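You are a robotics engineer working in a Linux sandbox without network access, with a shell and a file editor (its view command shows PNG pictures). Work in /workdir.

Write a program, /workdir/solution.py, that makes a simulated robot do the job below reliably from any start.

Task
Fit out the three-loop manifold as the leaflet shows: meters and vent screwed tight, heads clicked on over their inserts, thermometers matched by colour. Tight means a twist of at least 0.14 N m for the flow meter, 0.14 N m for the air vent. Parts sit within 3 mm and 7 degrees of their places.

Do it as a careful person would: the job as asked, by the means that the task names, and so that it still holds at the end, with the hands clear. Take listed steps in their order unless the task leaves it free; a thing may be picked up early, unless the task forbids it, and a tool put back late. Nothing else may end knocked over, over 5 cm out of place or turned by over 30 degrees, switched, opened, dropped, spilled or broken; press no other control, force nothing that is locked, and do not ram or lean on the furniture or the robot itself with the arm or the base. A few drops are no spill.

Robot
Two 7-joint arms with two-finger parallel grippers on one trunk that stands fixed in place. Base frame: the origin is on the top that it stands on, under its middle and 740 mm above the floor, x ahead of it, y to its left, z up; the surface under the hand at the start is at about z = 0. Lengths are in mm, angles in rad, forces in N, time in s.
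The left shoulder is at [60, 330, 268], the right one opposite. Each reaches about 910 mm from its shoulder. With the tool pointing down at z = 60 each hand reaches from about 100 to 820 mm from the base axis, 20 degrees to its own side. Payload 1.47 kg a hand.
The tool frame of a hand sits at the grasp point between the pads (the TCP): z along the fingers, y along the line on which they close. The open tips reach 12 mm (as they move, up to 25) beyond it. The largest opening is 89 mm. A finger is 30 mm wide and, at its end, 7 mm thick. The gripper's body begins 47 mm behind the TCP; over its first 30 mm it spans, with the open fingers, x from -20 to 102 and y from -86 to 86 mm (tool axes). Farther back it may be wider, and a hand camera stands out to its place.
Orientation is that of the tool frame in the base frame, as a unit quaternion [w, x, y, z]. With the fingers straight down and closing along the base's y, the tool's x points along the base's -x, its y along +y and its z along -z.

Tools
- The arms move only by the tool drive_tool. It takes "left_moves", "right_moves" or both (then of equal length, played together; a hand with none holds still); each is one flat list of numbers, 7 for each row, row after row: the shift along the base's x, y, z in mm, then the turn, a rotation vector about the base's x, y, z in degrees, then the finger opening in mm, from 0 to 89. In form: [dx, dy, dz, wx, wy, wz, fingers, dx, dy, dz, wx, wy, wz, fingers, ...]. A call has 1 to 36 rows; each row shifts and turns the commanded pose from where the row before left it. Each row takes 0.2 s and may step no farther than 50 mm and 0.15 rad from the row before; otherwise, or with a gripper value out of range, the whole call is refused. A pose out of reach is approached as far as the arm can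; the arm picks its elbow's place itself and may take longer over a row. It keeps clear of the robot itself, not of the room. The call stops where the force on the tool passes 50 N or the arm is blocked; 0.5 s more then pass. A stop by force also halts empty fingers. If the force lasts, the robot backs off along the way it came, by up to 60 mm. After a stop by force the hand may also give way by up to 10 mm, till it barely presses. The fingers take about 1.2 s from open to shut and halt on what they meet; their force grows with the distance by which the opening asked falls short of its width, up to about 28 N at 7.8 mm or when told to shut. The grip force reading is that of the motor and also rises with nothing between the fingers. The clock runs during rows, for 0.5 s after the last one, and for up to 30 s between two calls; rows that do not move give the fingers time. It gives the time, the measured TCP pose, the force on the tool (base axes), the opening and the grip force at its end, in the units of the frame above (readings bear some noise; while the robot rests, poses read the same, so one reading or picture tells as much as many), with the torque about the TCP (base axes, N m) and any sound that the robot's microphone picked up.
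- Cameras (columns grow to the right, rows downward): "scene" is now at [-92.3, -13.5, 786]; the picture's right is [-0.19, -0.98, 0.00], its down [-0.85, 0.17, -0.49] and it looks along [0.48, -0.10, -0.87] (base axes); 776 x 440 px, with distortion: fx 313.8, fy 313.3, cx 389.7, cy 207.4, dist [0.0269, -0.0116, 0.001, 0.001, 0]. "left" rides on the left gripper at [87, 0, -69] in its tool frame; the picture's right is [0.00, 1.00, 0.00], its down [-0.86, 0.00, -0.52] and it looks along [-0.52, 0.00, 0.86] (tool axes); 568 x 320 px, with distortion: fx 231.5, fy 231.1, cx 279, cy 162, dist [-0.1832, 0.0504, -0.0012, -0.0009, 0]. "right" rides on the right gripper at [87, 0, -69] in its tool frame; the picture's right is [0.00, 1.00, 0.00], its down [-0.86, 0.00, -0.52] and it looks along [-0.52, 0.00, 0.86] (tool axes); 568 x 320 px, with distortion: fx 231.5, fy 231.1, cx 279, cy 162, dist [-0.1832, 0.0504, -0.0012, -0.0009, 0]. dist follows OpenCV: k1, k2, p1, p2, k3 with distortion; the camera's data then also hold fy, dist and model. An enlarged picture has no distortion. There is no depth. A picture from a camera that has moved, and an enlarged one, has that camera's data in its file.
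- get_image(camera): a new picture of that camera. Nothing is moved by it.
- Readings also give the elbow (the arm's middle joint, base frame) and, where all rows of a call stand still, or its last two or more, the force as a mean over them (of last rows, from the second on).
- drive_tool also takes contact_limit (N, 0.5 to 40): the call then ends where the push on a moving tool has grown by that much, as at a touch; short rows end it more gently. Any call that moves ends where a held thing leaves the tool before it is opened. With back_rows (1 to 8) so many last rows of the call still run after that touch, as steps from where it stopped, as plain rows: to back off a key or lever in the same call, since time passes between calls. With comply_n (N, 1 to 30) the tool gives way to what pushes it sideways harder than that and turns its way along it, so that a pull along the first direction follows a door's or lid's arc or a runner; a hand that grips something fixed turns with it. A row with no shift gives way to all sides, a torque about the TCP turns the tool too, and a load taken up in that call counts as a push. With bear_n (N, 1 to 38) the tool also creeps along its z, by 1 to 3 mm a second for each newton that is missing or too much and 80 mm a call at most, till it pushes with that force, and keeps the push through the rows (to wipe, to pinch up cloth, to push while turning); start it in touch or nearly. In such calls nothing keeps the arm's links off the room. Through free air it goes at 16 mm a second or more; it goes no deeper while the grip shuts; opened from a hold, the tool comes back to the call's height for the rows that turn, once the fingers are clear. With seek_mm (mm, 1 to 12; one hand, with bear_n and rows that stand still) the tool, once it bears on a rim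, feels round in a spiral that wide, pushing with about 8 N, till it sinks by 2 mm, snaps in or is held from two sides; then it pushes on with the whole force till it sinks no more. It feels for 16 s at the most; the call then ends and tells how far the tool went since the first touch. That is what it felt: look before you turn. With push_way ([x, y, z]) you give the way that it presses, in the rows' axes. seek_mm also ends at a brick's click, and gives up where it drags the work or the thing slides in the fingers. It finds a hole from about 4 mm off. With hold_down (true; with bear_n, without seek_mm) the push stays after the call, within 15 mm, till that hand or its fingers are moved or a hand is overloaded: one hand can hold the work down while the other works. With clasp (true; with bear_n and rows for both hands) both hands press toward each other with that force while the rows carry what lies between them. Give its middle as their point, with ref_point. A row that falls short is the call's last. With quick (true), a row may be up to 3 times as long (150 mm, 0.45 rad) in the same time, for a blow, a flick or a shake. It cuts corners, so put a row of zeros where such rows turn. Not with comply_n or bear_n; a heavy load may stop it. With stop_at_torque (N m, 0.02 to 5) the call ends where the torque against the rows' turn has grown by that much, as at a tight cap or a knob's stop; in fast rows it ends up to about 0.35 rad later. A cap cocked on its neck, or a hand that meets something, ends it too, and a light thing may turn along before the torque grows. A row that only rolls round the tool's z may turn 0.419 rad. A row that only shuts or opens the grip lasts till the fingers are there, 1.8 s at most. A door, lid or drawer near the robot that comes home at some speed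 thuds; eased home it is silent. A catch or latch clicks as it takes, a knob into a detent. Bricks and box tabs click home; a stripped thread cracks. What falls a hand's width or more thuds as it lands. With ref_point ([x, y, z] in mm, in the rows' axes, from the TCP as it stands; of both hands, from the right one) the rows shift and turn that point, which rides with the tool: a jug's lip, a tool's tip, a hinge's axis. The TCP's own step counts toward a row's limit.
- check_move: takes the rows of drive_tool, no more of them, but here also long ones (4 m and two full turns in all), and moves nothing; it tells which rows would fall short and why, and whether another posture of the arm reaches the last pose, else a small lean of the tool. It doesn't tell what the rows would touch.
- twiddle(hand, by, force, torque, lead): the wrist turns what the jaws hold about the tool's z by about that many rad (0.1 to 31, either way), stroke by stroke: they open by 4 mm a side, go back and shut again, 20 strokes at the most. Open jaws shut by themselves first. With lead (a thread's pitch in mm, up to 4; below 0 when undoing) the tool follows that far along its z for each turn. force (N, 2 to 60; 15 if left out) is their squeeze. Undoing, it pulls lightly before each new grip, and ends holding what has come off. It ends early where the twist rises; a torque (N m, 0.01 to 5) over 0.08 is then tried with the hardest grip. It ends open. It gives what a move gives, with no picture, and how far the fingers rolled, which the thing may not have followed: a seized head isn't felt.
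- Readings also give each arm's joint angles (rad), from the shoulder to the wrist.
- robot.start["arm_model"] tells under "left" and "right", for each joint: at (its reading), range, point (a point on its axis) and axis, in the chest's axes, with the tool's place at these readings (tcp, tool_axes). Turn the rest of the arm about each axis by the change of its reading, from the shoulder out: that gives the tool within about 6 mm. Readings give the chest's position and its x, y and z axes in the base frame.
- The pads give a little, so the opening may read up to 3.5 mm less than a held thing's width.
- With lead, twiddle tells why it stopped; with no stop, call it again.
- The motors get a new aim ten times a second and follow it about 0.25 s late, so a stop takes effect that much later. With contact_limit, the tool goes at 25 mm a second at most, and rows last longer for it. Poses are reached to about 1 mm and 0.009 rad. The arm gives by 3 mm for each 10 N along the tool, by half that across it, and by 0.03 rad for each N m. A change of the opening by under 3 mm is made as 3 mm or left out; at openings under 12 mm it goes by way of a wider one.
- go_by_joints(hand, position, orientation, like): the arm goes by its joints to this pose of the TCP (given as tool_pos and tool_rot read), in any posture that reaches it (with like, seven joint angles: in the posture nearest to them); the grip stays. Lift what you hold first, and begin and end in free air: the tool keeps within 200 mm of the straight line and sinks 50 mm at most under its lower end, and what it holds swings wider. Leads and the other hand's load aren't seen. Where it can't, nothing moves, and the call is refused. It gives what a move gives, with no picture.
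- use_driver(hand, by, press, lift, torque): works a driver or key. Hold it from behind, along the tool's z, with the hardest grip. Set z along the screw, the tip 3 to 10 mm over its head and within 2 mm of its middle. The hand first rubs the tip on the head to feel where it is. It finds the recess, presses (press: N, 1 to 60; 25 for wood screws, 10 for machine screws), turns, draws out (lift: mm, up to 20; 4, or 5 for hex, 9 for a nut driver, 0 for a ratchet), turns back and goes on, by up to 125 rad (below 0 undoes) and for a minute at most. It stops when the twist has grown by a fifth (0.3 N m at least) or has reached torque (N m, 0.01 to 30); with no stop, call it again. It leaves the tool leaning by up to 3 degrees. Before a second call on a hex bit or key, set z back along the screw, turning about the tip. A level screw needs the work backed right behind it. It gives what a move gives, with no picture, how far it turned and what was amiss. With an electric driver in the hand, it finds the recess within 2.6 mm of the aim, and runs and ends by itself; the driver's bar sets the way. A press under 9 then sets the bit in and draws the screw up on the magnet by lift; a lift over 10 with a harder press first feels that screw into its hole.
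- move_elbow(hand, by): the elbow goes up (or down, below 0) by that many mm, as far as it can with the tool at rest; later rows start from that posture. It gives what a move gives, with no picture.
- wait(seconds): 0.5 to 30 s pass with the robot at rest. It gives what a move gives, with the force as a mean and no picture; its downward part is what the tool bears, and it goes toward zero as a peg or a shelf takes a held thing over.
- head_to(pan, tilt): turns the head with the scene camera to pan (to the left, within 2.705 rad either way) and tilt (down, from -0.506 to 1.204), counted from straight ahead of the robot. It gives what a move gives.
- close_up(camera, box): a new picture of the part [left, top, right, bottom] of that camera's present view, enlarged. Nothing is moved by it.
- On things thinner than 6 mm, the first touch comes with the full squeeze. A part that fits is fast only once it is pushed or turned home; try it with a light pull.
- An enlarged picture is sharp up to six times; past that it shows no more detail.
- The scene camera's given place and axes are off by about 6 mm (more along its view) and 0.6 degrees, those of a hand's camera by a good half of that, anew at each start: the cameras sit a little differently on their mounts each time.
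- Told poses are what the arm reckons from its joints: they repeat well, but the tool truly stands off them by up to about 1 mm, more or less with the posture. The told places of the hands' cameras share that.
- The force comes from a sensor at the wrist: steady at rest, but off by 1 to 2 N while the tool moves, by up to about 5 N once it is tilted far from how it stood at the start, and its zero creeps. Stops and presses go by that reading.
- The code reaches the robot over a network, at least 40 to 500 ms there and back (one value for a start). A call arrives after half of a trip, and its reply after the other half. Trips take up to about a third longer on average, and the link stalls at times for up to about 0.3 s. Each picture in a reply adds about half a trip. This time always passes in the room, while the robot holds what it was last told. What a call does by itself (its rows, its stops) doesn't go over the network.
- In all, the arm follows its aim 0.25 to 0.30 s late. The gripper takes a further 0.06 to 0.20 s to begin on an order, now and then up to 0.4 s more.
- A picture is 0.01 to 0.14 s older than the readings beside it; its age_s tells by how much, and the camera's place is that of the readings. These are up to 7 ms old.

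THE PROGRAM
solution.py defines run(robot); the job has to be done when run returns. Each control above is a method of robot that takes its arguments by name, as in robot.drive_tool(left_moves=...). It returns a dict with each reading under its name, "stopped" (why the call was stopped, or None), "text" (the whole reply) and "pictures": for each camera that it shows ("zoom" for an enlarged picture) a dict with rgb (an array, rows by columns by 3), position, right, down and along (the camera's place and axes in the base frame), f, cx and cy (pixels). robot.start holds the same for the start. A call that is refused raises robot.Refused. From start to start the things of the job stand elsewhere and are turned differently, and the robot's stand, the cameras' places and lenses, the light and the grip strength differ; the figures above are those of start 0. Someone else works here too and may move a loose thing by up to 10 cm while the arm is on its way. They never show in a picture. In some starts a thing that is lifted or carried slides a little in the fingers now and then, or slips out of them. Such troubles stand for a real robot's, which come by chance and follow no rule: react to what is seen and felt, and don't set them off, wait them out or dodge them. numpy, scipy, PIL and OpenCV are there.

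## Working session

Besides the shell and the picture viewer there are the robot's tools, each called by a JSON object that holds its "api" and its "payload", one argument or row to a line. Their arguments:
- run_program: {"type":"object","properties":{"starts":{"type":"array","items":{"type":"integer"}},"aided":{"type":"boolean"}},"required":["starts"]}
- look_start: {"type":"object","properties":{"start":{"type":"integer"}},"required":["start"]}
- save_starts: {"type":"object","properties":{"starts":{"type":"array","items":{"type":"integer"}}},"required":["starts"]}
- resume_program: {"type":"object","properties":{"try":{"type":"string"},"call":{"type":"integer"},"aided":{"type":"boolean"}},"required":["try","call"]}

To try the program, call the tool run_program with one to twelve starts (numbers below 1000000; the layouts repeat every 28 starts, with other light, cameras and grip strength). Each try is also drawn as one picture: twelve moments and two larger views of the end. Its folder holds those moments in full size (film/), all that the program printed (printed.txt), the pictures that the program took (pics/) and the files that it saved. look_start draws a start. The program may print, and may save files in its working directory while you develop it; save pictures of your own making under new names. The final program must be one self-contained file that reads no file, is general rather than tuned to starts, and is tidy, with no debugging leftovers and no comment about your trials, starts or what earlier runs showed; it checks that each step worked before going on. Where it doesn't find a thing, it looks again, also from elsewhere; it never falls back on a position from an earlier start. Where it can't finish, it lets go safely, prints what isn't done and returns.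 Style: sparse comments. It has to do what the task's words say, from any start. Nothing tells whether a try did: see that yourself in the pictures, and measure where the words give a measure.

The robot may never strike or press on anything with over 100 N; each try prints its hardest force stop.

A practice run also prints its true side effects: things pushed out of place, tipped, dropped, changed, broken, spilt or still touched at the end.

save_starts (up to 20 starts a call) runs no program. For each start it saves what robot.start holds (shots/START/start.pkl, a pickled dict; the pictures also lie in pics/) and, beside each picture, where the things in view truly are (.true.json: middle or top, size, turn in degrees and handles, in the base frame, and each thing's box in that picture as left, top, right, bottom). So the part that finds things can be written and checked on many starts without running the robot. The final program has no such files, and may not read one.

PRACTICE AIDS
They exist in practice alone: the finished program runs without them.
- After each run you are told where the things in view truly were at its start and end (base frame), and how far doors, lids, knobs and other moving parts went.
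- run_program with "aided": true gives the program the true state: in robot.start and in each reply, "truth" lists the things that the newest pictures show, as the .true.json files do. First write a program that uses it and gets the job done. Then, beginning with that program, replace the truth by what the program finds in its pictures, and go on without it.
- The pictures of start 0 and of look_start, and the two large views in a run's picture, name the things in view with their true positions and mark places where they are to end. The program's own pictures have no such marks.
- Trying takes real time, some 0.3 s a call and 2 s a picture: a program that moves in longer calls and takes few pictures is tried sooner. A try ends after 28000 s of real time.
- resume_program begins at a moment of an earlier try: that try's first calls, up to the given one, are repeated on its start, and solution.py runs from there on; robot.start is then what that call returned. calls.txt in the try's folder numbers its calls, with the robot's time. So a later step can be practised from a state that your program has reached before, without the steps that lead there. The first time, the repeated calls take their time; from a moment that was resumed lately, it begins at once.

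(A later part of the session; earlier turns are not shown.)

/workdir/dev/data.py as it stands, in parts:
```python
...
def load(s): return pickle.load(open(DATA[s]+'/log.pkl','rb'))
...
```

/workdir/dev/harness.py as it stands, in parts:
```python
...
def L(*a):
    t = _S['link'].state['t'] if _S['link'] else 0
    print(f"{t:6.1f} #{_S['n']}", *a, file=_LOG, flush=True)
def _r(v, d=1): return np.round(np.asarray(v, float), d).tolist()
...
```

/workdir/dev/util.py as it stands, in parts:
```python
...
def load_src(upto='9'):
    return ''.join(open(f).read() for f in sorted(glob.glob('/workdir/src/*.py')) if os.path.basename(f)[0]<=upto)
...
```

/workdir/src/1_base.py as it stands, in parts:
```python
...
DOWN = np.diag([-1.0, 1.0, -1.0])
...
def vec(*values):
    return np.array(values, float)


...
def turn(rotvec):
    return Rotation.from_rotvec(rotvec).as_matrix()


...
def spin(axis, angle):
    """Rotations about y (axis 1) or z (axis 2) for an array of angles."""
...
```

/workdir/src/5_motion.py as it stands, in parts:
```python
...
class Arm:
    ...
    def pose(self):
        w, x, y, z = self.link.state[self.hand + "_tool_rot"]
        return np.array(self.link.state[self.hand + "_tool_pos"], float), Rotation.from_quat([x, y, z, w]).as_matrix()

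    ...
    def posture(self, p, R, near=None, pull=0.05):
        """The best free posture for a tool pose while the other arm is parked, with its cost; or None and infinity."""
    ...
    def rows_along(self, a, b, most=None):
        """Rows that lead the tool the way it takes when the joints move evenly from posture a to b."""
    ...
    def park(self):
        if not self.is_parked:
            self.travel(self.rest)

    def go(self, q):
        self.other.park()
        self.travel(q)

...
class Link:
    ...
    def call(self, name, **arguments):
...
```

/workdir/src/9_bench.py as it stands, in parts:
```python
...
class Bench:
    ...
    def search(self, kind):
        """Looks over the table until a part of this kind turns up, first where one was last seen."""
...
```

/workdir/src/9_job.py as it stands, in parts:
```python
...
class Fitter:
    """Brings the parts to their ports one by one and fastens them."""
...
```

```bash
cd /workdir && cat src/7_find.py dev/harness.py dev/build.py; ls dev runs
```

```text
# ---------------------------------------------------------------- finding loose things

LOOKALIKES = {RED: (METER, RED_DIAL), BLUE: (BLUE_DIAL, HEAD), PALE: (HEAD, METER), BRASS: (VENT, INSERT)}


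def silhouette(view, shapes, margin=0.0):
    """The pixels that these shapes cover."""
    mask = np.zeros(view.raw.shape[:2], np.uint8)
    angles = np.linspace(0, 2 * np.pi, 20, endpoint=False)
    rings = np.vstack([np.stack([np.cos(angles), np.sin(angles), 0 * angles + z], 1) for z in (-1, 1)])
    for shape in shapes:
        corners = rings if shape.is_round else grid((-1, 1), (-1, 1), (-1, 1))
        points = shape.centre + (corners * (shape.half + margin)) @ shape.R.T
        points = np.linspace(points, points[::-1], 5).reshape(-1, 3)
        points = points[(points - view.eye) @ view.R[:, 2] > 15]
        if len(points) > 2:
            cv2.fillConvexPoly(mask, cv2.convexHull(view.project(points).round().astype(np.int32)), 1)
    return mask.astype(bool)


class Evidence:
    """For each pixel of a view and each colour: how much it speaks for a new part of that colour there."""

    def __init__(self, view, known):
        self.view = view
        self.grain = view.f / max(view.eye[2] - 15, 60)
        self.votes = 2 * view.maps[:DARK + 1] - 1
        self.votes[DARK] *= 0.3
        side = int(70 * self.grain)
        wide = cv2.morphologyEx(np.uint8(view.maps[PALE] > 0.4), cv2.MORPH_OPEN, np.ones((side, side), np.uint8))
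        self.votes[PALE][cv2.dilate(wide, np.ones((5, 5), np.uint8)) > 0] = -0.1
        _, patches, boxes, _ = cv2.connectedComponentsWithStats(np.uint8(view.maps[RED] > 0.4))
        self.votes[RED][(patches > 0) & (boxes[:, 2:4].max(1) > 100 * self.grain)[patches]] = -0.1
        mask = silhouette(view, known, 1.5)
        self.votes[:, mask] = 0.25 * self.votes[:, mask] - 0.15
        self.blind = silhouette(view, view.blinds, 1.5)
        self.votes[:, self.blind] = 0

    def explain(self, part):
        self.votes[:, silhouette(self.view, part.shapes, 1.0)] = -0.1

    def blobs(self, colour):
        """Patches of a colour that nothing explains: area, middle and spread, in mm on the table."""
        _, _, boxes, middles = cv2.connectedComponentsWithStats(np.uint8(self.votes[colour] > 0.3))
        least = 350 if colour == PALE else 60
        return [(box[4] / self.grain ** 2, middle, max(box[2:4]) / self.grain)
                for box, middle in zip(boxes[1:], middles[1:]) if box[4] > least * self.grain ** 2]

    def weigh(self, body, middles, axes):
        """For each pose of the body: the area that speaks for it less that against it, and the area in sight."""
        view, (points, colours, areas) = self.view, body.sprites
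        toward = unit(view.eye - middles)
        along = np.clip((toward * axes).sum(1), -1, 1)
        k = np.round(np.arccos(along) / np.pi * 24).astype(int)
        side = unit(toward - along[:, None] * axes + 1e-6)
        frames = np.stack([side, np.cross(axes, side), axes], 1) @ view.R
        centres = (middles - view.eye) @ view.R
        seen = centres[:, None] + points[k] @ frames
        uv = view.centre + view.f * seen[..., :2] / np.maximum(seen[..., 2:], 20)
        u, v = np.moveaxis(np.clip(uv.round(), 0, view.size - 1).astype(int), -1, 0)
        shown = view.shows(uv) & ~self.blind[v, u]
        area = areas[k] * ((view.eye[2] - 15) / np.maximum(view.eye[2] - middles[:, 2], 60)) ** 2
        return area * (self.votes[colours[k], v, u] * shown).mean(1), area * shown.mean(1)


def guess_poses(kind, colour, witnesses, view, uv, size, supports, dice):
    """Ways in which a part may lie round a pixel of a view: the best of each way to rest, and one free of rest."""
    body = kind.body
    gaps = [shape.distance(view.on_level(uv, 20)[None] * (1, 1, 0) + shape.centre * Z)[0] for shape in supports]
    tops = [2 * shape.half[2] for shape, gap in zip(supports, gaps) if gap < 8]
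    rests = [(tilt, level) for tilt in kind.tilts for level in [0] + tops]
    rests += [(0, top - kind.sunk) for top in tops if top > 20 and kind.sunk]
    count = len(rests) + 1
    key = body.sprites[0][np.isin(body.sprites[1], (colour, GLASS if colour == PALE else colour)), 2].mean()
    scale = view.scale(view.on_level(uv, 20))

    # A guess is the pixel of the colour's middle, the azimuth, the tilt and the level underneath.
    guesses = np.zeros((count, 260, 5))
    guesses[..., :2] = uv + scale * dice.normal(0, 1, (count, 260, 2)) * dice.uniform(1, 0.22 * size, (count, 260, 1))
    guesses[..., 2] = dice.uniform(0, 2 * np.pi, (count, 260))
    guesses[:-1, :, 3:] = (np.array(rests) * (np.pi / 180, 1))[:, None]
    guesses[-1, :, 3:] = np.stack([dice.normal(np.pi / 2, 0.25, 260), dice.uniform(0, 25, 260)], 1)
    freedom = np.tile(vec(0.7 * scale, 0.7 * scale, 0.07, 0, 0), (count, 1, 1))
    freedom[-1, :, 3:] = 0.06, 1.5
    for scatter in (3.0, 1.8, 1.0, 0.5, 0):
        flat = guesses.reshape(-1, 5)
        axes = heading(flat[:, 2], flat[:, 3]).T
        heights = np.abs(flat[:, 4]) + body.rest_height(axes[:, 2])
        middles = view.on_level(flat[:, :2], (heights + key * axes[:, 2])[:, None]) - key * axes
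        score = sum(witness.weigh(body, middles, axes)[0] for witness in witnesses).reshape(count, -1)
        order = np.argsort(-score, axis=1)[:, :int(2 + 3 * scatter)]
        guesses = np.take_along_axis(guesses, np.tile(order, 60)[:, :100, None], 1)
        guesses[:, 2:] += scatter * freedom * dice.normal(0, 1, guesses[:, 2:].shape)
    best = order[:, 0] + np.arange(count) * score.shape[1]
    return [Part(kind, middles[k] - axes[k] * body.length / 2, axes[k], score.flat[k], at_rest=k != best[-1])
            for k in best]


def refine(part, views, blinds):
    """Fits the part's edges to the views; a part at rest keeps its height and tilt."""
    middle, half = part.middle, Z * part.kind.body.length / 2
    R = spin(2, np.arctan2(part.axis[1], part.axis[0])) @ spin(1, angle_of(part.axis, Z))

    def pose_of(x):
        turned = R @ turn(vec(*x[3:], 0))
        return middle + x[:3] - turned @ half, turned

    sigma = vec(3, 3, 0.2, 0.01 + 0.15 * norm(part.axis[:2]), 0.01) if part.at_rest else vec(3, 3, 4, 0.15, 0.15)
    fit = fit_edges(part.kind.body, views, pose_of, np.zeros(5), sigma, (3.0, 1.5), blinds=blinds)
    p, R = pose_of(fit.x)
    return Part(part.kind, p, R[:, 2], fit.support, at_rest=part.at_rest)


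def band_contrast(head, views):
    """How much darker the place of a head's grey band is than the same place at its other end."""
    total = 0.0
    for view in views:
        toward = unit(view.eye - head.middle)
        side = toward - head.axis * (toward @ head.axis)
        around = [turn(head.axis * angle) @ unit(side) * 20 for angle in np.linspace(-0.7, 0.7, 7)]
        points = head.middle + np.array(around) + vec(-23, -21.5, -20, 20, 21.5, 23)[:, None, None] * head.axis
        uv = view.project(points)
        if view.shows(uv).all() and not hidden(view.blinds, points.reshape(-1, 3), view.eye, 0, 1, 400, 80).any():
            light = np.log(sample(view.image[..., 1], uv))
            total += (light[3:].mean() - light[:3].mean()) * norm(side)
    return total


def identify(colour, witnesses, view, uv, size, blinds, supports, dice):
    """The part that best explains a patch of colour, if any does."""
    views = [witness.view for witness in witnesses]
    guesses = [guess for kind in LOOKALIKES[colour]
               for guess in guess_poses(kind, colour, witnesses, view, uv, size, supports, dice)]
    guesses.sort(key=lambda guess: -guess.score)
    best, most = None, 0
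    for guess in guesses[:5]:
        if guess.score < max(0.6 * guesses[0].score, 60):
            break
        if guess.kind is HEAD and abs(guess.axis[2]) < 0.5 and band_contrast(guess, views) < 0:
            guess.p, guess.axis = guess.p + guess.axis * HEAD.body.length, -guess.axis
        part = refine(guess, views, blinds)
        body = part.kind.body
        votes, area = np.array([witness.weigh(body, part.middle[None], part.axis[None])
                                for witness in witnesses])[:, :, 0].T
        whole = body.sprites[2].min()
        part.sightings = int((area > 0.6 * whole).sum())
        merit = votes.sum() * part.score * (1.0 if part.at_rest else 0.88)
        if votes.sum() > 0.25 * max(area.sum(), whole) and part.score > 0.32 and merit > most:
            best, most = part, merit
    return best


def find_parts(views, known, supports, dice, near=None):
    """The loose parts in the views. near is a point and how far from it to search."""
    witnesses = [Evidence(view, known) for view in views]
    found = []
    for colour in LOOKALIKES:
        tried = []
        for _ in range(24):
            blobs = [(area, witness.view.on_level(uv, 20), witness.view, uv, size)
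                     for witness in witnesses for area, uv, size in witness.blobs(colour) if size < 170]
            blobs = [blob for blob in blobs if all(norm(blob[1] - spot) > 10 for spot in tried)
                     and (near is None or norm((blob[1] - near[0])[:2]) < near[1])]
            if not blobs:
                break
            _, spot, view, uv, size = max(blobs, key=lambda blob: blob[0])
            tried.append(spot)
            present = [witness for witness in witnesses if witness.view.shows(witness.view.project(spot), -15)]
            blinds = known + supports + [shape for other in found for shape in other.shapes]
            part = identify(colour, present, view, uv, size, blinds, supports, dice)
            if part:
                found.append(part)
                for witness in witnesses:
                    witness.explain(part)
    return found


def find_holder(half, views, known, before=None):
    """The best match for a wooden holder of this half size, and its shape. It leans to the place it had before."""
    cell = 3.0
    centre = np.mean([view.on_level(view.centre, 0) for view in views], 0) if before is None else before.centre
    xs, ys = (centre[k] + cell * np.arange(-span, span + 1) for k, span in enumerate((140, 160) if before is None else (85, 85)))
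    points = grid(xs, ys, [2 * half[2]])
    votes, count = np.zeros(len(points)), np.full(len(points), 0.3)
    for view in views:
        uv = view.project(points)
        u, v = np.clip(uv.round(), 0, view.size - 1).astype(int).T
        shown = view.shows(uv) & ~silhouette(view, view.blinds + known, 1.5)[v, u]
        votes += shown * (view.maps[WOOD][v, u] - view.maps[TABLE][v, u])
        count += shown
    votes = (votes / count).reshape(len(xs), len(ys))
    reach = int((norm(half[:2]) + 16) / cell)
    ticks = cell * np.arange(-reach, reach + 1)
    offsets = grid(xs[reach:-reach], ys[reach:-reach]) - centre[:2]
    start = 0.0 if before is None else rotvec(before.R)[2]
    best = (-np.inf,)
    for angle in rad(np.arange(-90, 90, 3)):
        R = spin(2, start + angle)
        edge = (np.abs(grid(ticks, ticks, [0]) @ R) - half)[:, :2].max(1).reshape(len(ticks), -1)
        kernel = np.where(edge < 0, np.clip(-edge / cell, 0, 1) * (0.4 + 0.6 * (edge > -15)), -np.clip(edge / cell, 0, 1) * (edge < 15))
        score = correlate(votes, kernel / np.abs(kernel).sum()).ravel()
        if before is not None:
            score = score - 0.0002 * norm(offsets, axis=1) - 0.02 * abs(angle)
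        if score.max() > best[0]:
            best = score.max(), vec(*centre[:2] + offsets[score.argmax()], half[2]), R
    score, p, R = best
    corners = np.array([(-1, -1, 1), (1, -1, 1), (1, 1, 1), (-1, 1, 1)]) * half
    lines = [(a, b, np.cross(Z, unit(b - a)), WOOD) for a, b in zip(corners, np.roll(corners, -1, 0))]
    fit = fit_edges(Wires(lines=lines), views, lambda x: (p + vec(*x[:2], 0), R @ spin(2, x[2])), np.zeros(3),
                    vec(3, 3, 0.03), (4.0, 2.0), blinds=known)
    return score, Shape(p + vec(*fit.x[:2], 0), R @ spin(2, fit.x[2]), half)
# ---- dev harness
import pickle as _pk, time as _tm, traceback as _tb, os as _os
_LOG = open('log.txt', 'w'); _S = dict(truth=[], pic=0, n=0, link=None); _os.makedirs('dump', exist_ok=True)
def L(*a):
    t = _S['link'].state['t'] if _S['link'] else 0
    print(f"{t:6.1f} #{_S['n']}", *a, file=_LOG, flush=True)
def _r(v, d=1): return np.round(np.asarray(v, float), d).tolist()
def _sh(s): return (s.centre, s.R, s.half, s.is_round)
def _vw(v): return dict(camera=v.camera, told=v.told, f=v.f, centre=v.centre, jpg=cv2.imencode('.png', v.raw)[1], eye=v.eye, R=v.R, gain=v.gain_, blinds=[_sh(s) for s in v.blinds], truth=v.truth_)
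def _pt(p): return (p.kind.name, p.p, p.axis, p.score, p.at_rest, p.sightings)
def _dump(tag, **k):
    name = f"{tag}_{_S['n']}_{len(_os.listdir('dump'))}"; _pk.dump(k, open(f'dump/{name}.pkl', 'wb')); return name
def _true(name, c, truth=None):
    T = [t for t in (truth or _S['truth']) if t['name'] == name]
    if not T: return 'T?'
    t = min(T, key=lambda t: norm(np.subtract(t['centre'], c)))
    return f"err {_r(c - np.array(t['centre']))} Ttilt {t['tilt']}"
def _ps(p, truth=None): return f"{p.kind.name} {_r(p.middle, 0)} tilt {np.degrees(angle_of(p.axis, Z)):.0f} sc {p.score:.2f} n{p.sightings} rest{int(p.at_rest)} {_true(p.kind.name, p.middle, truth)}"
_call = Link.call
def _c(self, name, **k):
    _S['link'] = self
    q0 = k.get('like') and self.state[k['hand'] + '_joint angles']; t0 = self.state['t']
    try: r = _call(self, name, **k)
    except Trouble as e: L('  REFUSED', k.get('hand'), str(e)[-45:], 'from', q0 and _r(q0, 3), 'to', q0 and _r(k['like'], 3)); raise
    if q0:
        q1 = r[k['hand'] + '_joint angles']; odd = np.abs(np.subtract(q1, k['like'])).max() > 0.15
        L('    go_by', 'ODD' * int(odd), k['hand'][0], r[k['hand'] + '_tool_pos'], 'from', _r(q0, 3), 'to', _r(k['like'], 3), _r(q1, 2) if odd else '', f"dt {r['t'] - t0:.1f} dq {np.abs(np.subtract(q1, q0)).max():.1f}", r['stopped'] or '')
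    _S['n'] += 1
    if r.get('truth') and r.get('pictures'): _S['truth'] = r['truth']
    h = k.get('hand') or ('left' if 'left_moves' in k else 'right' if 'right_moves' in k else None)
    ex = [l[:110] for l in r['text'].split('\n') if l.startswith(('stopped', 'heard', 'fingers rolled', 'strokes')) or 'went since' in l]
    if name == 'check_move':
        if 'every row' not in r['text']: L('  check', r['text'][:300])
    elif h and not q0 and (ex or not _S.get('quiet')):
        mv = k.get(h + '_moves'); d = _r(np.reshape(mv, (-1, 7)).sum(0)[:6]) if mv else ''
        L('   ', name[:5], h[0], d, {a: b for a, b in k.items() if a not in ('hand', 'position', 'orientation', 'like') and 'moves' not in a} or '', '->', r[h + '_tool_pos'], 'gap', r[h + '_finger_gap'], 'F', r[h + '_ft_force'], ex or '')
    return r
Link.call = _c
_bal = View.balance
def _b(self, gain): self.gain_ = np.array(gain); self.truth_ = getattr(self, 'truth_', _S['truth']); _bal(self, gain)
View.balance = _b
_fp = find_parts
def find_parts(views, known, supports, dice, near=None):
    t0 = _tm.process_time(); out = _fp(views, known, supports, dice, near); truth = [t for v in views for t in v.truth_]
    L('FIND', len(views), near and _r(near[0], 0), f'{_tm.process_time() - t0:.1f}s', _dump('find', views=[_vw(v) for v in views], known=[_sh(s) for s in known], supports=[_sh(s) for s in supports], near=near, out=[_pt(p) for p in out]))
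    for p in out: L('      ', _ps(p, truth))
    return out
_fh = find_holder
def find_holder(half, views, known, before=None):
    s, h = _fh(half, views, known, before); L('HOLDER', _r(half), f'{s:.2f}', _r(h.centre), f'{np.degrees(rotvec(h.R)[2]):.0f}', _true('valve holder' if half[0] > 50 else 'meter holder', h.centre, [t for v in views for t in v.truth_])); return s, h
_fm = fit_manifold
def fit_manifold(views, p, R):
    o = _fm(views, p, R); L('MANIFOLD', len(views), _r(p), _r(o[0]), _r(np.degrees(rotvec(o[1])[2])), {h: _r(m * (1, 1, 1, 57, 57, 57), 2) for h, m in o[2].items()}); return o
_fo = fit_hold
def fit_hold(hold, view, p, R):
    global fit_edges
    fe = fit_edges; fits = []
    def spy(*a, **k): f = fe(*a, **k); fits.append(f); return f
    fit_edges = spy
    try: new = _fo(hold, view, p, R)
    finally: fit_edges = fe
    m = lambda h: h.part_at(p, R)[0] + h.part_at(p, R)[1][:, 2] * h.kind.body.length / 2
    L('HOLD', hold.kind.name, 'sup', _r([f.support for f in fits], 2), 'n', fits[0].count, 'dfoot', _r(new.part_at(p, R)[0] - hold.part_at(p, R)[0]), 'dang', _r(np.degrees(angle_of(new.R[2], hold.R[2]))), 'before', _true(hold.kind.name, m(hold)), 'after', _true(hold.kind.name, m(new)), 'tilt', _r(np.degrees(angle_of(new.part_at(p, R)[1][:, 2], Z))),
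      _dump('hold', view=_vw(view), p=p, R=R, hold=(hold.kind.name, hold.p, hold.R, hold.width), new=(new.p, new.R)))
    return new
def _wrap(cls, name, show):
    f = getattr(cls, name)
    def g(self, *a, **k):
        L(name.upper(), show(self, *a, **k))
        try: out = f(self, *a, **k)
        except Trouble as e: L('!!', name, e); raise
        if isinstance(out, float): L('  =', name, round(out, 1))
        return out
    setattr(cls, name, g)
_tl = lambda R: f"tilt {np.degrees(np.arccos(-R[2, 2])):.0f}"
_wrap(Fitter, 'take', lambda s, part, g: f"{_ps(part)} arm {g.arm.hand} cost {g.cost:.1f} w {g.hold.width} firm {g.hold.is_firm} open {g.opening} at {_r(g.stand.p)} {_tl(g.stand.R)} set {_r(g.setting.p)} {_tl(g.setting.R)}")
_wrap(Fitter, 'fetch', lambda s, port, n: f"{port.kind.name} {n}")
_wrap(Fitter, 'set_in', lambda s, arm, port, st: _r(port.mouth))
_wrap(Fitter, 'put_down', lambda s, *a: '')
_wrap(Fitter, 'unblock', lambda s, *a: '')
_wrap(Fitter, 'release', lambda s, arm, port=None: port and f"foot {_r(s.held_part(arm).p - port.mouth)}")
_wrap(Fitter, 'fasten', lambda s, port: port.kind.name)
_wrap(Fitter, 'feel', lambda s, *a: '')
_wrap(Fitter, 'recover', lambda s: '')
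_wrap(Bench, 'search', lambda s, kind: kind.name)
_tr = Arm.travel
def _t(self, goal):
    t0 = _S['link'].state['t'] if _S['link'] else 0; _S['quiet'] = True
    try: _tr(self, goal)
    except Trouble as e: L('!! travel', self.hand, e, 'from', _r(self.joints, 3), 'to', _r(goal, 3), _r(link_frames(self.hand, goal)[7][0], 0)); raise
    finally: _S['quiet'] = False
    d = np.abs(self.joints - goal).max()
    L('    TRAVEL', 'ODD' * int(d > .4), self.hand[0], _r(self.pose[0], 0), f"dev {d:.2f} dt {_S['link'].state['t'] - t0:.1f}", *((_r(goal, 2), _r(self.joints, 2)) if d > .2 else ()))
Arm.travel = _t
_rf = refine
def refine(part, views, blinds):
    out = _rf(part, views, blinds)
    import sys
    if sys._getframe(1).f_code.co_name != 'identify':
        L('LAST', _ps(out), 'shift', _r(out.middle - part.middle), _dump('last', views=[_vw(v) for v in views], part=_pt(part), out=_pt(out), blinds=[_sh(s) for s in blinds]))
    return out
_run = run
def run(robot):
    t0 = _tm.time()
    try: _run(robot)
    except Exception: L(_tb.format_exc()); print(_tb.format_exc()[-900:])
    print(f"sim {_S['link'].state['t']:.0f} real {_tm.time() - t0:.0f} cpu {_tm.process_time():.0f}")
import sys; sys.path.insert(0,'/workdir/dev')
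from util import load_src
upto=sys.argv[1] if len(sys.argv)>1 else '9'
open('/workdir/solution.py','w').write(load_src(upto)+''.join('\n\n'+open(f).read() for f in sys.argv[2:]))
dev:
base0.py
build.py
col0.py
collect.py
data.py
dbg.py
dims.py
evalfind.py
evalplan.py
exp0.py
find0.py
fitman.py
fitman2.py
harness.py
kin0.py
label.py
labels.pkl
mk.sh
ringt.py
show.py
tri.py
util.py

runs:
002_start1
004_start0
005_start1
006_start1
006_start3
006_start8
006_start9
007_start0
008_start24
009_start22
010_start22
011_start22
012_start22
013_start22
014_start22
015_start22
016_start22
017_start20
017_start24
017_start9
018_start20
018_start24
018_start9
019_start0
019_start1
019_start12
019_start17
019_start19
019_start2
019_start21
019_start23
019_start3
019_start5
019_start8
020_start0
020_start22
020_start5
021_start22
021_start5
022_start22
022_start5
```

View /workdir/start0/pics/000_scene.png

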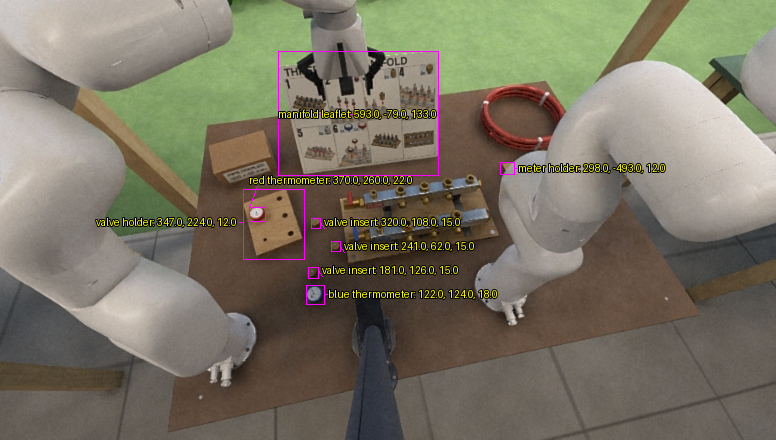

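```bash
cd /workdir && grep -h "check" runs/022_start5/log.txt | cut -c1-330 | sort -u -k4 | head -12; echo; grep -h "twidd" runs/020_start22/log.txt | cut -c1-330 | head -8; cat /tmp/exp.py | head -50; cat dev/util.py
```

```text
  42.1 #35   check left hand would fall short: row 1, 2, 3, 4, 5, 6, 7, 8, 9, 10 (row 1: the arm would meet the other arm; short by 15.0 mm and 0.0 rad; no clear posture reaches the last pose from here; it does with the tool turned by [-0.454, -0.175, -0.192] rad about the base axes)
  49.1 #43   check left hand would fall short: row 1, 2, 3, 4, 5, 6, 7, 8, 9, 10, 11, 12, 13, 14, 15 (row 1: the arm would meet the other arm; short by 3.0 mm and 0.035 rad; another posture of the arm reaches the last pose)
  49.1 #44   check left hand would fall short: row 1, 2, 3, 4, 5, 6, 7, 8, 9, 10, 11, 12, 13, 14, 15 (row 1: the arm would meet the other arm; short by 7.0 mm and 0.052 rad; another posture of the arm reaches the last pose)
  49.1 #45   check left hand would fall short: row 1, 2, 3, 4, 5, 6, 7, 8, 9, 10, 11, 12, 13, 14, 15, 16 (row 1: the arm would meet the other arm; short by 9.0 mm and 0.052 rad; another posture of the arm reaches the last pose)
  33.9 #21   check left hand would fall short: row 13 (row 13: the arm would meet the other arm; short by 24.0 mm and 0.0 rad; no clear posture reaches the last pose from here; it does with the tool turned by [-0.227, 0.122, 0.0] rad about the base axes)
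 188.3 #122   check left hand would fall short: row 13 (row 13: the arm would meet the other arm; short by 27.0 mm and 0.122 rad; no clear posture reaches the last pose from here; it does with the tool turned by [-0.192, 0.192, 0.0] rad about the base axes)
 188.3 #123   check left hand would fall short: row 14, 15 (row 14: the arm would meet the other arm; short by 6.0 mm and 0.017 rad; no clear posture reaches the last pose from here; it does with the tool turned by [-0.192, 0.192, 0.0] rad about the base axes)
  33.9 #23   check left hand would fall short: row 15 (row 15: the arm would meet the other arm; short by 23.0 mm and 0.0 rad; no clear posture reaches the last pose from here; it does with the tool turned by [-0.227, 0.122, 0.0] rad about the base axes)
 188.3 #124   check left hand would fall short: row 15, 16 (row 15: the arm would meet the other arm; short by 11.0 mm and 0.035 rad; no clear posture reaches the last pose from here; it does with the tool turned by [-0.192, 0.192, 0.0] rad about the base axes)
 188.3 #125   check left hand would fall short: row 15, 16 (row 15: the arm would meet the other arm; short by 17.0 mm and 0.07 rad; no clear posture reaches the last pose from here; it does with the tool turned by [-0.192, 0.192, 0.0] rad about the base axes)
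  33.9 #22   check left hand would fall short: row 16, 17 (row 16: the arm would meet the other arm; short by 17.0 mm and 0.052 rad; no clear posture reaches the last pose from here; it does with the tool turned by [-0.227, 0.122, 0.0] rad about the base axes)
  42.1 #34   check left hand would fall short: row 16, 17, 18 (row 16: the arm would meet the other arm; short by 6.0 mm and 0.017 rad; no clear posture reaches the last pose from here; it does with the tool turned by [-0.454, -0.175, -0.192] rad about the base axes)

 209.4 #85     twidd l  {'by': 25, 'force': 15, 'torque': 0.28, 'lead': 1.5} -> [335.7, 170.1, 122.4] gap 41.4 F [0.0, -0.4, -0.1] ['fingers rolled: 17.628', 'strokes: 7']
 234.5 #86     twidd l  {'by': 25, 'force': 15, 'torque': 0.28, 'lead': 1.5} -> [335.9, 170.4, 122.0] gap 41.4 F [0.1, -0.1, -0.3] ['fingers rolled: 2.007', 'strokes: 3', 'stopped: the twist at the wrist rose to the torque asked for']
 375.3 #127     twidd l  {'by': 25, 'force': 15, 'torque': 0.28, 'lead': 1.5} -> [335.8, 104.8, 121.7] gap 41.0 F [0.5, 0.0, -0.2] ['fingers rolled: 17.104', 'strokes: 6']
 399.4 #128     twidd l  {'by': 25, 'force': 15, 'torque': 0.28, 'lead': 1.5} -> [335.7, 105.0, 121.4] gap 41.4 F [0.2, -0.1, -0.4] ['fingers rolled: 1.484', 'strokes: 3', 'stopped: the twist at the wrist rose to the torque asked for']
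 601.3 #195     twidd r  {'by': 25, 'force': 15, 'torque': 0.28, 'lead': 1.5} -> [336.2, 40.1, 122.2] gap 41.0 F [-0.1, 0.3, 0.4] ['fingers rolled: 18.5', 'strokes: 7']
 623.5 #196     twidd r  {'by': 25, 'force': 15, 'torque': 0.28, 'lead': 1.5} -> [336.1, 40.0, 122.2] gap 41.4 F [0.0, 0.4, 0.8] ['fingers rolled: 0.367', 'strokes: 2', 'stopped: the twist at the wrist rose to the torque asked for']
 765.5 #236     twidd l  {'by': 25, 'force': 15, 'torque': 0.28, 'lead': 1.5} -> [335.5, -23.0, 133.0] gap 47.9 F [0.2, 0.3, -0.3] ['fingers rolled: 17.104', 'strokes: 6']
 790.7 #237     twidd l  {'by': 25, 'force': 15, 'torque': 0.28, 'lead': 1.5} -> [335.4, -22.8, 132.6] gap 47.9 F [0.1, 0.3, -0.4] ['fingers rolled: 1.518', 'strokes: 3', 'stopped: the twist at the wrist rose to the torque asked for']
def _fo2(self):
    self.bench.take_stock()
    b = self.bench
    for port in b.ports[:1] + b.ports[3:7] + b.ports[9:]:
        for part in [p for p in b.parts if p.kind is port.kind and p.score > .45][:1]:
            goals = port_goals(port.foot(port.kind.entry))
            for arm in b.arms_for(part.middle):
                g = Planner(arm, b.obstacles(but=part), goals).grasp(part, side_holds(part.kind), b.dice)
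                if g.arm:
                    L('PLAN', _ps(part), arm.hand, round(g.cost, 1), _tl(g.stand.R), _r(g.setting.p), _tl(g.setting.R))
                    for st in (g.stand, g.setting):
                        try: arm.hover(st); arm.above = None
                        except Trouble as e: L('!!', e)
            b.parts.remove(part)
Fitter.fit_out = _fo2
import glob,pickle,sys,time,os
def load_src(upto='9'):
    return ''.join(open(f).read() for f in sorted(glob.glob('/workdir/src/*.py')) if os.path.basename(f)[0]<=upto)
def draw(view,items,zoom=1):
    import cv2,numpy as np
    im=np.clip(view.image*1.2,0,255).astype('u1')[:,:,::-1].copy()
    if zoom!=1: im=cv2.resize(im,None,fx=zoom,fy=zoom,interpolation=cv2.INTER_CUBIC)
    for body,p,R,*col in items:
        pts=body.outline((view.eye-p)@R,0.8*max(1,2/view.scale(p)/zoom))[0]
        for u,v in (view.project(p+pts@R.T)+.5)*zoom-.5:
            if abs(u)<5000 and abs(v)<5000: cv2.circle(im,(int(round(u)),int(round(v))),0,col[0] if col else (0,255,0),-1)
    return im
def tile(ims,cols,out='/tmp/m.png'):
    import cv2,numpy as np
    h=max(i.shape[0] for i in ims);w=max(i.shape[1] for i in ims)
    M=np.zeros(((len(ims)+cols-1)//cols*h,cols*w,3),'u1')
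    for k,i in enumerate(ims): M[k//cols*h:k//cols*h+i.shape[0],k%cols*w:k%cols*w+i.shape[1]]=i
    cv2.imwrite(out,M)
def wire(view,shapes,im=None,col=(0,255,0),zoom=1):
    import cv2,numpy as np,itertools
    if im is None:
        im=np.clip(view.image*1.2,0,255).astype('u1')[:,:,::-1].copy()
        if zoom!=1: im=cv2.resize(im,None,fx=zoom,fy=zoom,interpolation=cv2.INTER_CUBIC)
    def line(P):
        if ((P-view.eye)@view.R[:,2]).min()<10: return
        cv2.polylines(im,[(((view.project(P)+.5)*zoom-.5)*16).astype(np.int32)],False,col,1,cv2.LINE_AA,4)
    for s in shapes:
        if s.is_round:
            a=np.linspace(0,6.29,32)
            for z in(-1,1): line(s.centre+(np.stack([np.cos(a),np.sin(a),0*a+z],1)*s.half)@s.R.T)
        else:
            C=list(itertools.product((-1,1),repeat=3))
            for a,b in itertools.combinations(C,2):
                if sum(i!=j for i,j in zip(a,b))==1: line(s.centre+(np.array([a,b])*s.half)@s.R.T)
    return im
```

```bash
cd /workdir && cat > /tmp/exp.py <<'EOF'
import re
def _fo2(self):
    b = self.bench; link = b.link
    Lf, Rt = b.arms
    for arm in b.arms: arm.park()
    def show(tag, arm): L(tag, arm.hand, _r(arm.joints, 2), _r(link.state[arm.hand + '_elbow'], 0), _r(arm.pose[0]))
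    for arm in b.arms:
        show('parked', arm); L('rest', _r(arm.rest, 2))
        r = link.call('move_elbow', hand=arm.hand, by=300); show('elbow', arm); L(r['text'][-200:])
    b.clutter = []
    rng = np.random.default_rng(1); out = []
    for arm in b.arms:
        for p, R in ((vec(330, arm.side * 60, 380), DOWN), (vec(300, arm.side * 400, 330), spin(2, 1.5) @ spin(1, .6) @ DOWN), (vec(250, -arm.side * 50, 330), spin(2, -2.0) @ spin(1, .8) @ DOWN), (vec(330, arm.side * 60, 380), DOWN)):
            q, c = arm.posture(p, R)
            if q is None: continue
            try: arm.go(q)
            except Trouble as e: continue
            L('goal', _r(q, 2)); show('there', arm)
            link.call('move_elbow', hand=arm.hand, by=300); show('elbow', arm)
            w = Rotation.from_matrix(R).as_quat()
            with suppress(Trouble): link.call('go_by_joints', hand=arm.hand, position=p.tolist(), orientation=[w[3], *w[:3]], like=q.tolist()); show('byjoints', arm)
        p0, R0 = arm.pose
        for k in range(500):
            which = k % 5
            c = arm.other.shoulder if which < 2 else arm.shoulder if which < 4 else vec(-10, 0, 0)
            az = rng.uniform(-.6, 1.9) * (arm.side if which < 2 else -arm.side) if which < 2 else rng.uniform(-2, 2) if which < 4 else rng.uniform(-1.6, 1.6)
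            d = vec(np.cos(az), np.sin(az), 0); z = rng.choice([15, 100, 200, 300]) + rng.uniform(0, 60)
            tilt = rng.choice([0, rng.uniform(0, .6), rng.uniform(.4, 1.15)]); ta = az + rng.uniform(-1.7, 1.7)
            R = turn(np.cross(Z, vec(np.cos(ta), np.sin(ta), 0)) * tilt) @ spin(2, rng.uniform(-np.pi, np.pi)) @ DOWN
            far = c * (1, 1, 0) + 300 * d + z * Z; near = far - 280 * d
            q, cost = arm.posture(far, R)
            if q is None: continue
            rows = arm.rows_along(arm.joints, q, 10) + [*(near - far).tolist(), 0, 0, 0, 88.]
            t = link.robot.check_move(**{arm.hand + '_moves': rows})['text']
            out.append(dict(hand=arm.hand, which=which, far=far, near=near, R=R, q=q, n=len(rows) // 7, text=t, other=arm.other.joints))
        arm.park(); show('parked', arm)
        link.call('move_elbow', hand=arm.hand, by=300); show('elbow', arm)
        p, R = arm.pose; w = Rotation.from_matrix(R).as_quat()
        with suppress(Trouble): link.call('go_by_joints', hand=arm.hand, position=p.tolist(), orientation=[w[3], *w[:3]], like=arm.rest.tolist()); show('byjoints', arm)
    _pk.dump(out, open('probe.pkl', 'wb'))
Fitter.fit_out = _fo2
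EOF
python3 dev/build.py 9 dev/harness.py /tmp/exp.py
```

```text
(no output)
```

{"api": "run_program", "payload": {
  "starts": [22],
  "aided": true
}}

```text
start 22: the program ran to its end; ended at 200 s after 735 calls; force stops 0; side effects: none; picture: runs/023_start22/film.png
truly, at the start (base frame, mm): valve insert middle [368.0, 478.0, 27.0], turned -83.0 degrees; valve insert middle [316.0, 395.0, 15.0], turned 151.0 degrees; red thermometer middle [390.0, 547.0, 22.0], turned -83.0 degrees; actuator head middle [401.0, -277.0, 20.0], turned -78.0 degrees; flow meter middle [234.0, -94.0, 14.0], turned 93.0 degrees; actuator head middle [300.0, -270.0, 20.0], turned -18.0 degrees; flow meter middle [254.0, -190.0, 45.0], turned -91.0 degrees; actuator head middle [188.0, -300.0, 20.0], turned -52.0 degrees; flow meter middle [309.0, -116.0, 14.0], turned -27.0 degrees; air vent middle [360.0, -100.0, 16.0], turned 172.0 degrees; manifold leaflet middle [564.0, 134.0, 133.0], turned -81.0 degrees; valve holder middle [364.0, 514.0, 12.0], turned -83.0 degrees; staple carton middle [570.0, 600.0, 35.0], turned -78.0 degrees; meter holder middle [286.0, -190.0, 12.0], turned -91.0 degrees
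truly, at the end (base frame, mm): valve insert middle [368.0, 478.0, 27.0], turned -83.0 degrees; valve insert middle [316.0, 395.0, 15.0], turned 151.0 degrees; red thermometer middle [390.0, 547.0, 22.0], turned -83.0 degrees; actuator head middle [401.0, -277.0, 20.0], turned -78.0 degrees; flow meter middle [234.0, -94.0, 14.0], turned 93.0 degrees; actuator head middle [300.0, -270.0, 20.0], turned -18.0 degrees; flow meter middle [254.0, -190.0, 45.0], turned -91.0 degrees; actuator head middle [188.0, -300.0, 20.0], turned -52.0 degrees; flow meter middle [309.0, -116.0, 14.0], turned -27.0 degrees; air vent middle [360.0, -100.0, 16.0], turned 172.0 degrees
Not done: flow meter, flow meter, flow meter, air vent, valve insert, valve insert, valve insert, actuator head, actuator head, actuator head, red thermometer, blue thermometer
sim 200 real 289 cpu 6
```

```bash
cd /workdir && grep -E "parked|rest |elbow |goal|there|byjoints|REFUSED|!!" runs/023_start22/log.txt | cut -c1-200 | head -70; grep -A8 -m1 "elbow left" runs/023_start22/log.txt | cut -c1-200
```

```text
  13.4 #6 parked left [-1.14, -0.28, -0.4, 1.93, -0.11, 1.48, 0.06] [27.0, 306.0, 563.0] [40.9, 729.3, 358.1]
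  13.4 #6 rest [-1.46, -0.26, -0.14, 1.94, -0.04, 1.46, -0.02]
  14.4 #7 elbow left [-1.14, -0.28, -0.4, 1.93, -0.11, 1.48, 0.06] [27.0, 306.0, 563.0] [40.9, 729.3, 358.1]
  14.4 #7 parked right [-0.6, -0.41, -0.81, 1.92, -0.29, 1.52, 0.22] [-31.0, -314.0, 551.0] [39.5, -730.1, 358.2]
  14.4 #7 rest [-1.46, -0.26, -0.14, 1.94, -0.04, 1.46, -0.02]
  15.5 #8 elbow right [-0.77, -0.36, -0.7, 1.93, -0.22, 1.49, 0.15] [-9.0, -309.0, 557.0] [39.4, -729.9, 358.1]
  24.5 #11 goal [0.77, -0.31, 0.01, 1.92, 0.0, 1.53, -2.36]
  24.5 #11 there left [0.23, -0.35, 0.44, 1.92, 0.14, 1.55, -2.5] [1.0, 321.0, 560.0] [329.3, 59.7, 379.8]
  25.5 #12 elbow left [0.23, -0.35, 0.44, 1.91, 0.15, 1.55, -2.5] [1.0, 321.0, 560.0] [328.5, 59.7, 381.1]
  27.1 #13 byjoints left [0.76, -0.31, 0.02, 1.92, 0.01, 1.53, -2.37] [31.0, 356.0, 563.0] [329.9, 60.4, 379.8]
  30.5 #15 goal [-0.3, -0.54, -0.32, 2.27, 0.32, 1.74, -2.19]
  30.5 #15 there left [0.12, -0.67, -0.61, 2.29, 0.18, 1.68, -1.98] [-83.0, 377.0, 525.0] [299.8, 399.6, 330.0]
  32.1 #16 elbow left [-0.64, -0.5, -0.06, 2.26, 0.4, 1.8, -2.32] [-19.0, 276.0, 550.0] [300.0, 399.6, 330.0]
  33.4 #17 byjoints left [-0.27, -0.55, -0.34, 2.27, 0.31, 1.74, -2.18] [-50.0, 317.0, 544.0] [299.8, 400.1, 330.1]
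  40.3 #19 goal [1.5, 0.32, -0.14, 1.44, -0.45, 2.02, 2.43]
  40.3 #19 there left [0.78, 0.42, 0.81, 1.41, -0.66, 2.16, 2.63] [142.0, 196.0, 521.0] [249.8, -50.5, 329.4]
  41.5 #20 elbow left [0.94, 0.36, 0.57, 1.42, -0.6, 2.11, 2.57] [122.0, 196.0, 526.0] [249.6, -50.4, 329.6]
  43.1 #21 byjoints left [1.48, 0.32, -0.12, 1.44, -0.46, 2.02, 2.43] [78.0, 190.0, 530.0] [249.8, -50.3, 329.5]
  51.1 #23 goal [1.05, -0.32, -0.21, 1.92, -0.07, 1.53, -2.29]
  51.1 #23 there left [1.23, -0.33, -0.36, 1.92, -0.11, 1.54, -2.25] [61.0, 383.0, 561.0] [329.8, 59.9, 379.8]
  52.0 #24 elbow left [1.23, -0.33, -0.36, 1.92, -0.11, 1.54, -2.24] [61.0, 382.0, 561.0] [329.9, 59.9, 379.7]
  53.1 #25 byjoints left [1.04, -0.32, -0.2, 1.92, -0.06, 1.54, -2.3] [48.0, 372.0, 563.0] [330.0, 59.8, 379.9]
 105.2 #28 parked left [-0.51, -0.45, -0.87, 1.92, -0.34, 1.53, 0.26] [-45.0, 318.0, 546.0] [41.0, 730.1, 357.9]
 106.6 #29 elbow left [-1.0, -0.3, -0.52, 1.93, -0.15, 1.48, 0.09] [14.0, 308.0, 561.0] [41.2, 730.3, 358.0]
 107.9 #30 byjoints left [-1.41, -0.26, -0.18, 1.93, -0.04, 1.47, -0.01] [47.0, 307.0, 564.0] [41.2, 730.2, 358.2]
 116.9 #33 goal [0.77, -0.31, 0.01, 1.92, 0.0, 1.53, -2.36]
 116.9 #33 there right [0.64, -0.31, 0.12, 1.91, 0.04, 1.54, -2.39] [25.0, -348.0, 563.0] [330.1, -60.2, 380.6]
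 117.9 #34 elbow right [0.64, -0.31, 0.12, 1.91, 0.04, 1.54, -2.39] [25.0, -348.0, 563.0] [330.2, -60.2, 380.6]
 118.9 #35 byjoints right [0.76, -0.31, 0.02, 1.92, 0.0, 1.53, -2.36] [30.0, -357.0, 563.0] [330.2, -60.3, 380.5]
 128.1 #38 goal [-0.37, -0.88, 0.43, 2.5, -0.28, 1.47, 1.58]
 128.1 #38 there right [-0.55, -0.96, 0.53, 2.51, -0.17, 1.44, 1.45] [-109.0, -196.0, 473.0] [299.3, -400.2, 329.9]
 129.4 #39 elbow right [-0.08, -0.81, 0.24, 2.49, -0.42, 1.54, 1.75] [-114.0, -303.0, 508.0] [299.0, -399.6, 329.9]
 130.6 #40 byjoints right [-0.38, -0.88, 0.43, 2.5, -0.28, 1.47, 1.57] [-114.0, -238.0, 491.0] [300.0, -399.6, 329.7]
 135.9 #42 goal [1.14, -0.7, -0.04, 2.72, 0.01, 0.32, -0.05]
 135.9 #42 there right [1.07, -0.69, 0.04, 2.71, 0.14, 0.33, -0.13] [-13.0, -457.0, 527.0] [249.9, 50.1, 329.5]
 136.9 #43 elbow right [1.07, -0.7, 0.04, 2.71, 0.14, 0.33, -0.13] [-13.0, -458.0, 527.0] [250.2, 49.9, 329.9]
 137.8 #44 byjoints right [1.12, -0.69, -0.01, 2.71, 0.06, 0.33, -0.09] [-4.0, -462.0, 527.0] [249.9, 50.0, 329.9]
 142.2 #46 goal [0.91, -0.31, -0.1, 1.92, -0.03, 1.53, -2.33]
 142.2 #46 there right [1.54, -0.39, -0.59, 1.92, -0.21, 1.56, -2.15] [87.0, -403.0, 555.0] [329.4, -59.9, 379.4]
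 143.4 #47 elbow right [1.3, -0.35, -0.4, 1.92, -0.13, 1.54, -2.23] [65.0, -387.0, 560.0] [329.7, -59.8, 379.2]
 144.7 #48 byjoints right [0.89, -0.31, -0.09, 1.92, -0.02, 1.53, -2.33] [38.0, -364.0, 563.0] [329.8, -60.1, 379.6]
 196.9 #51 parked right [-0.59, -0.41, -0.82, 1.92, -0.29, 1.52, 0.22] [-32.0, -315.0, 551.0] [40.6, -730.0, 359.6]
 198.0 #52 elbow right [-0.68, -0.38, -0.76, 1.92, -0.26, 1.51, 0.19] [-20.0, -312.0, 554.0] [40.7, -730.1, 359.6]
 199.6 #53 byjoints right [-1.42, -0.26, -0.17, 1.93, -0.04, 1.47, -0.01] [47.0, -306.0, 564.0] [40.7, -730.3, 359.2]
  14.4 #7 elbow left [-1.14, -0.28, -0.4, 1.93, -0.11, 1.48, 0.06] [27.0, 306.0, 563.0] [40.9, 729.3, 358.1]
  14.4 #7 -0.81, 1.923, -0.293, 1.515, 0.216]
right_elbow: [-30.9, -314.0, 551.1]
chest position: [0.1, 0.1, 267.9]
chest axes: [[1.0, 0.0, 0.0], [0.0, 1.0, 0.0], [0.0, 0.0, 1.0]]
head pan, tilt: [0.431, 1.138]
  14.4 #7 parked right [-0.6, -0.41, -0.81, 1.92, -0.29, 1.52, 0.22] [-31.0, -314.0, 551.0] [39.5, -730.1, 358.2]
  14.4 #7 rest [-1.46, -0.26, -0.14, 1.94, -0.04, 1.46, -0.02]
  15.5 #8     move_ r  {'by': 300} -> [39.4, -729.9, 358.1] gap 88.9 F [0.0, -0.2, 0.1] 
```

```bash
cd /workdir && cat > /tmp/probe.py <<'EOF'
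import sys,pickle,re,collections; sys.path.insert(0,'/workdir/dev')
from util import *
exec(load_src('5'))
D=pickle.load(open('runs/023_start22/probe.pkl','rb'))
C=collections.Counter()
P=[]
for d in D:
    m=re.search(r'\(row (\d+): (.*?); short by ([\d.]+) mm and ([\d.]+) rad',d['text'])
    if not m: C[d['which'],'none:'+d['text'][:40]]+=1; continue
    last=int(m[1])==d['n']
    C[d['which']//2,last,m[2]]+=1
    if last:
        d['short']=float(m[3]); d['rad']=float(m[4]); d['why']=m[2]; P.append(d)
for k in sorted(C,key=str): print(k,C[k])
print([ (d['short'],d['rad']) for d in P[:30]])
print(P[0]['text'])
pickle.dump(P,open('/tmp/P.pkl','wb'))
EOF
python3 /tmp/probe.py
```

```text
(0, False, "the arm would meet the robot's body") 5
(0, True, "the arm would meet the robot's body") 38
(0, True, 'joint 1 at its end (1 is at the shoulder)') 1
(0, True, 'the arm is stretched') 3
(0, True, 'the arm would meet the other arm') 175
(1, False, "the arm would meet the robot's body") 1
(1, False, 'the arm would meet the other arm') 1
(1, True, "the arm would meet the robot's body") 285
(1, True, 'joint 2, 4 at its end (1 is at the shoulder)') 14
(1, True, 'joint 4 at its end (1 is at the shoulder)') 16
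(1, True, 'joint 4, 7 at its end (1 is at the shoulder)') 1
(2, 'none:every row is in reach') 20
(2, False, "the arm would meet the robot's body") 4
(2, False, 'the arm would meet the other arm') 4
(2, True, "the arm would meet the robot's body") 72
(2, True, 'joint 4, 7 at its end (1 is at the shoulder)') 1
(2, True, 'the arm would meet the other arm') 2
(3, 'none:every row is in reach') 12
(4, 'none:every row is in reach') 27
[(163.0, 0.0), (156.0, 0.0), (137.0, 0.0), (82.0, 0.0), (128.0, 0.0), (104.0, 0.0), (109.0, 0.0), (156.0, 0.0), (105.0, 0.0), (50.0, 0.0), (101.0, 0.0), (160.0, 0.0), (86.0, 0.0), (105.0, 0.0), (155.0, 0.0), (137.0, 0.0), (73.0, 0.0), (129.0, 0.0), (112.0, 0.0), (98.0, 0.0), (187.0, 0.0), (112.0, 0.0), (169.0, 0.0), (70.0, 0.0), (121.0, 0.0), (153.0, 0.0), (98.0, 0.0), (80.0, 0.0), (172.0, 0.0), (99.0, 0.0)]
left hand would fall short: row 11 (row 11: the arm would meet the other arm; short by 163.0 mm and 0.0 rad; no clear posture reaches the last pose from here)
```

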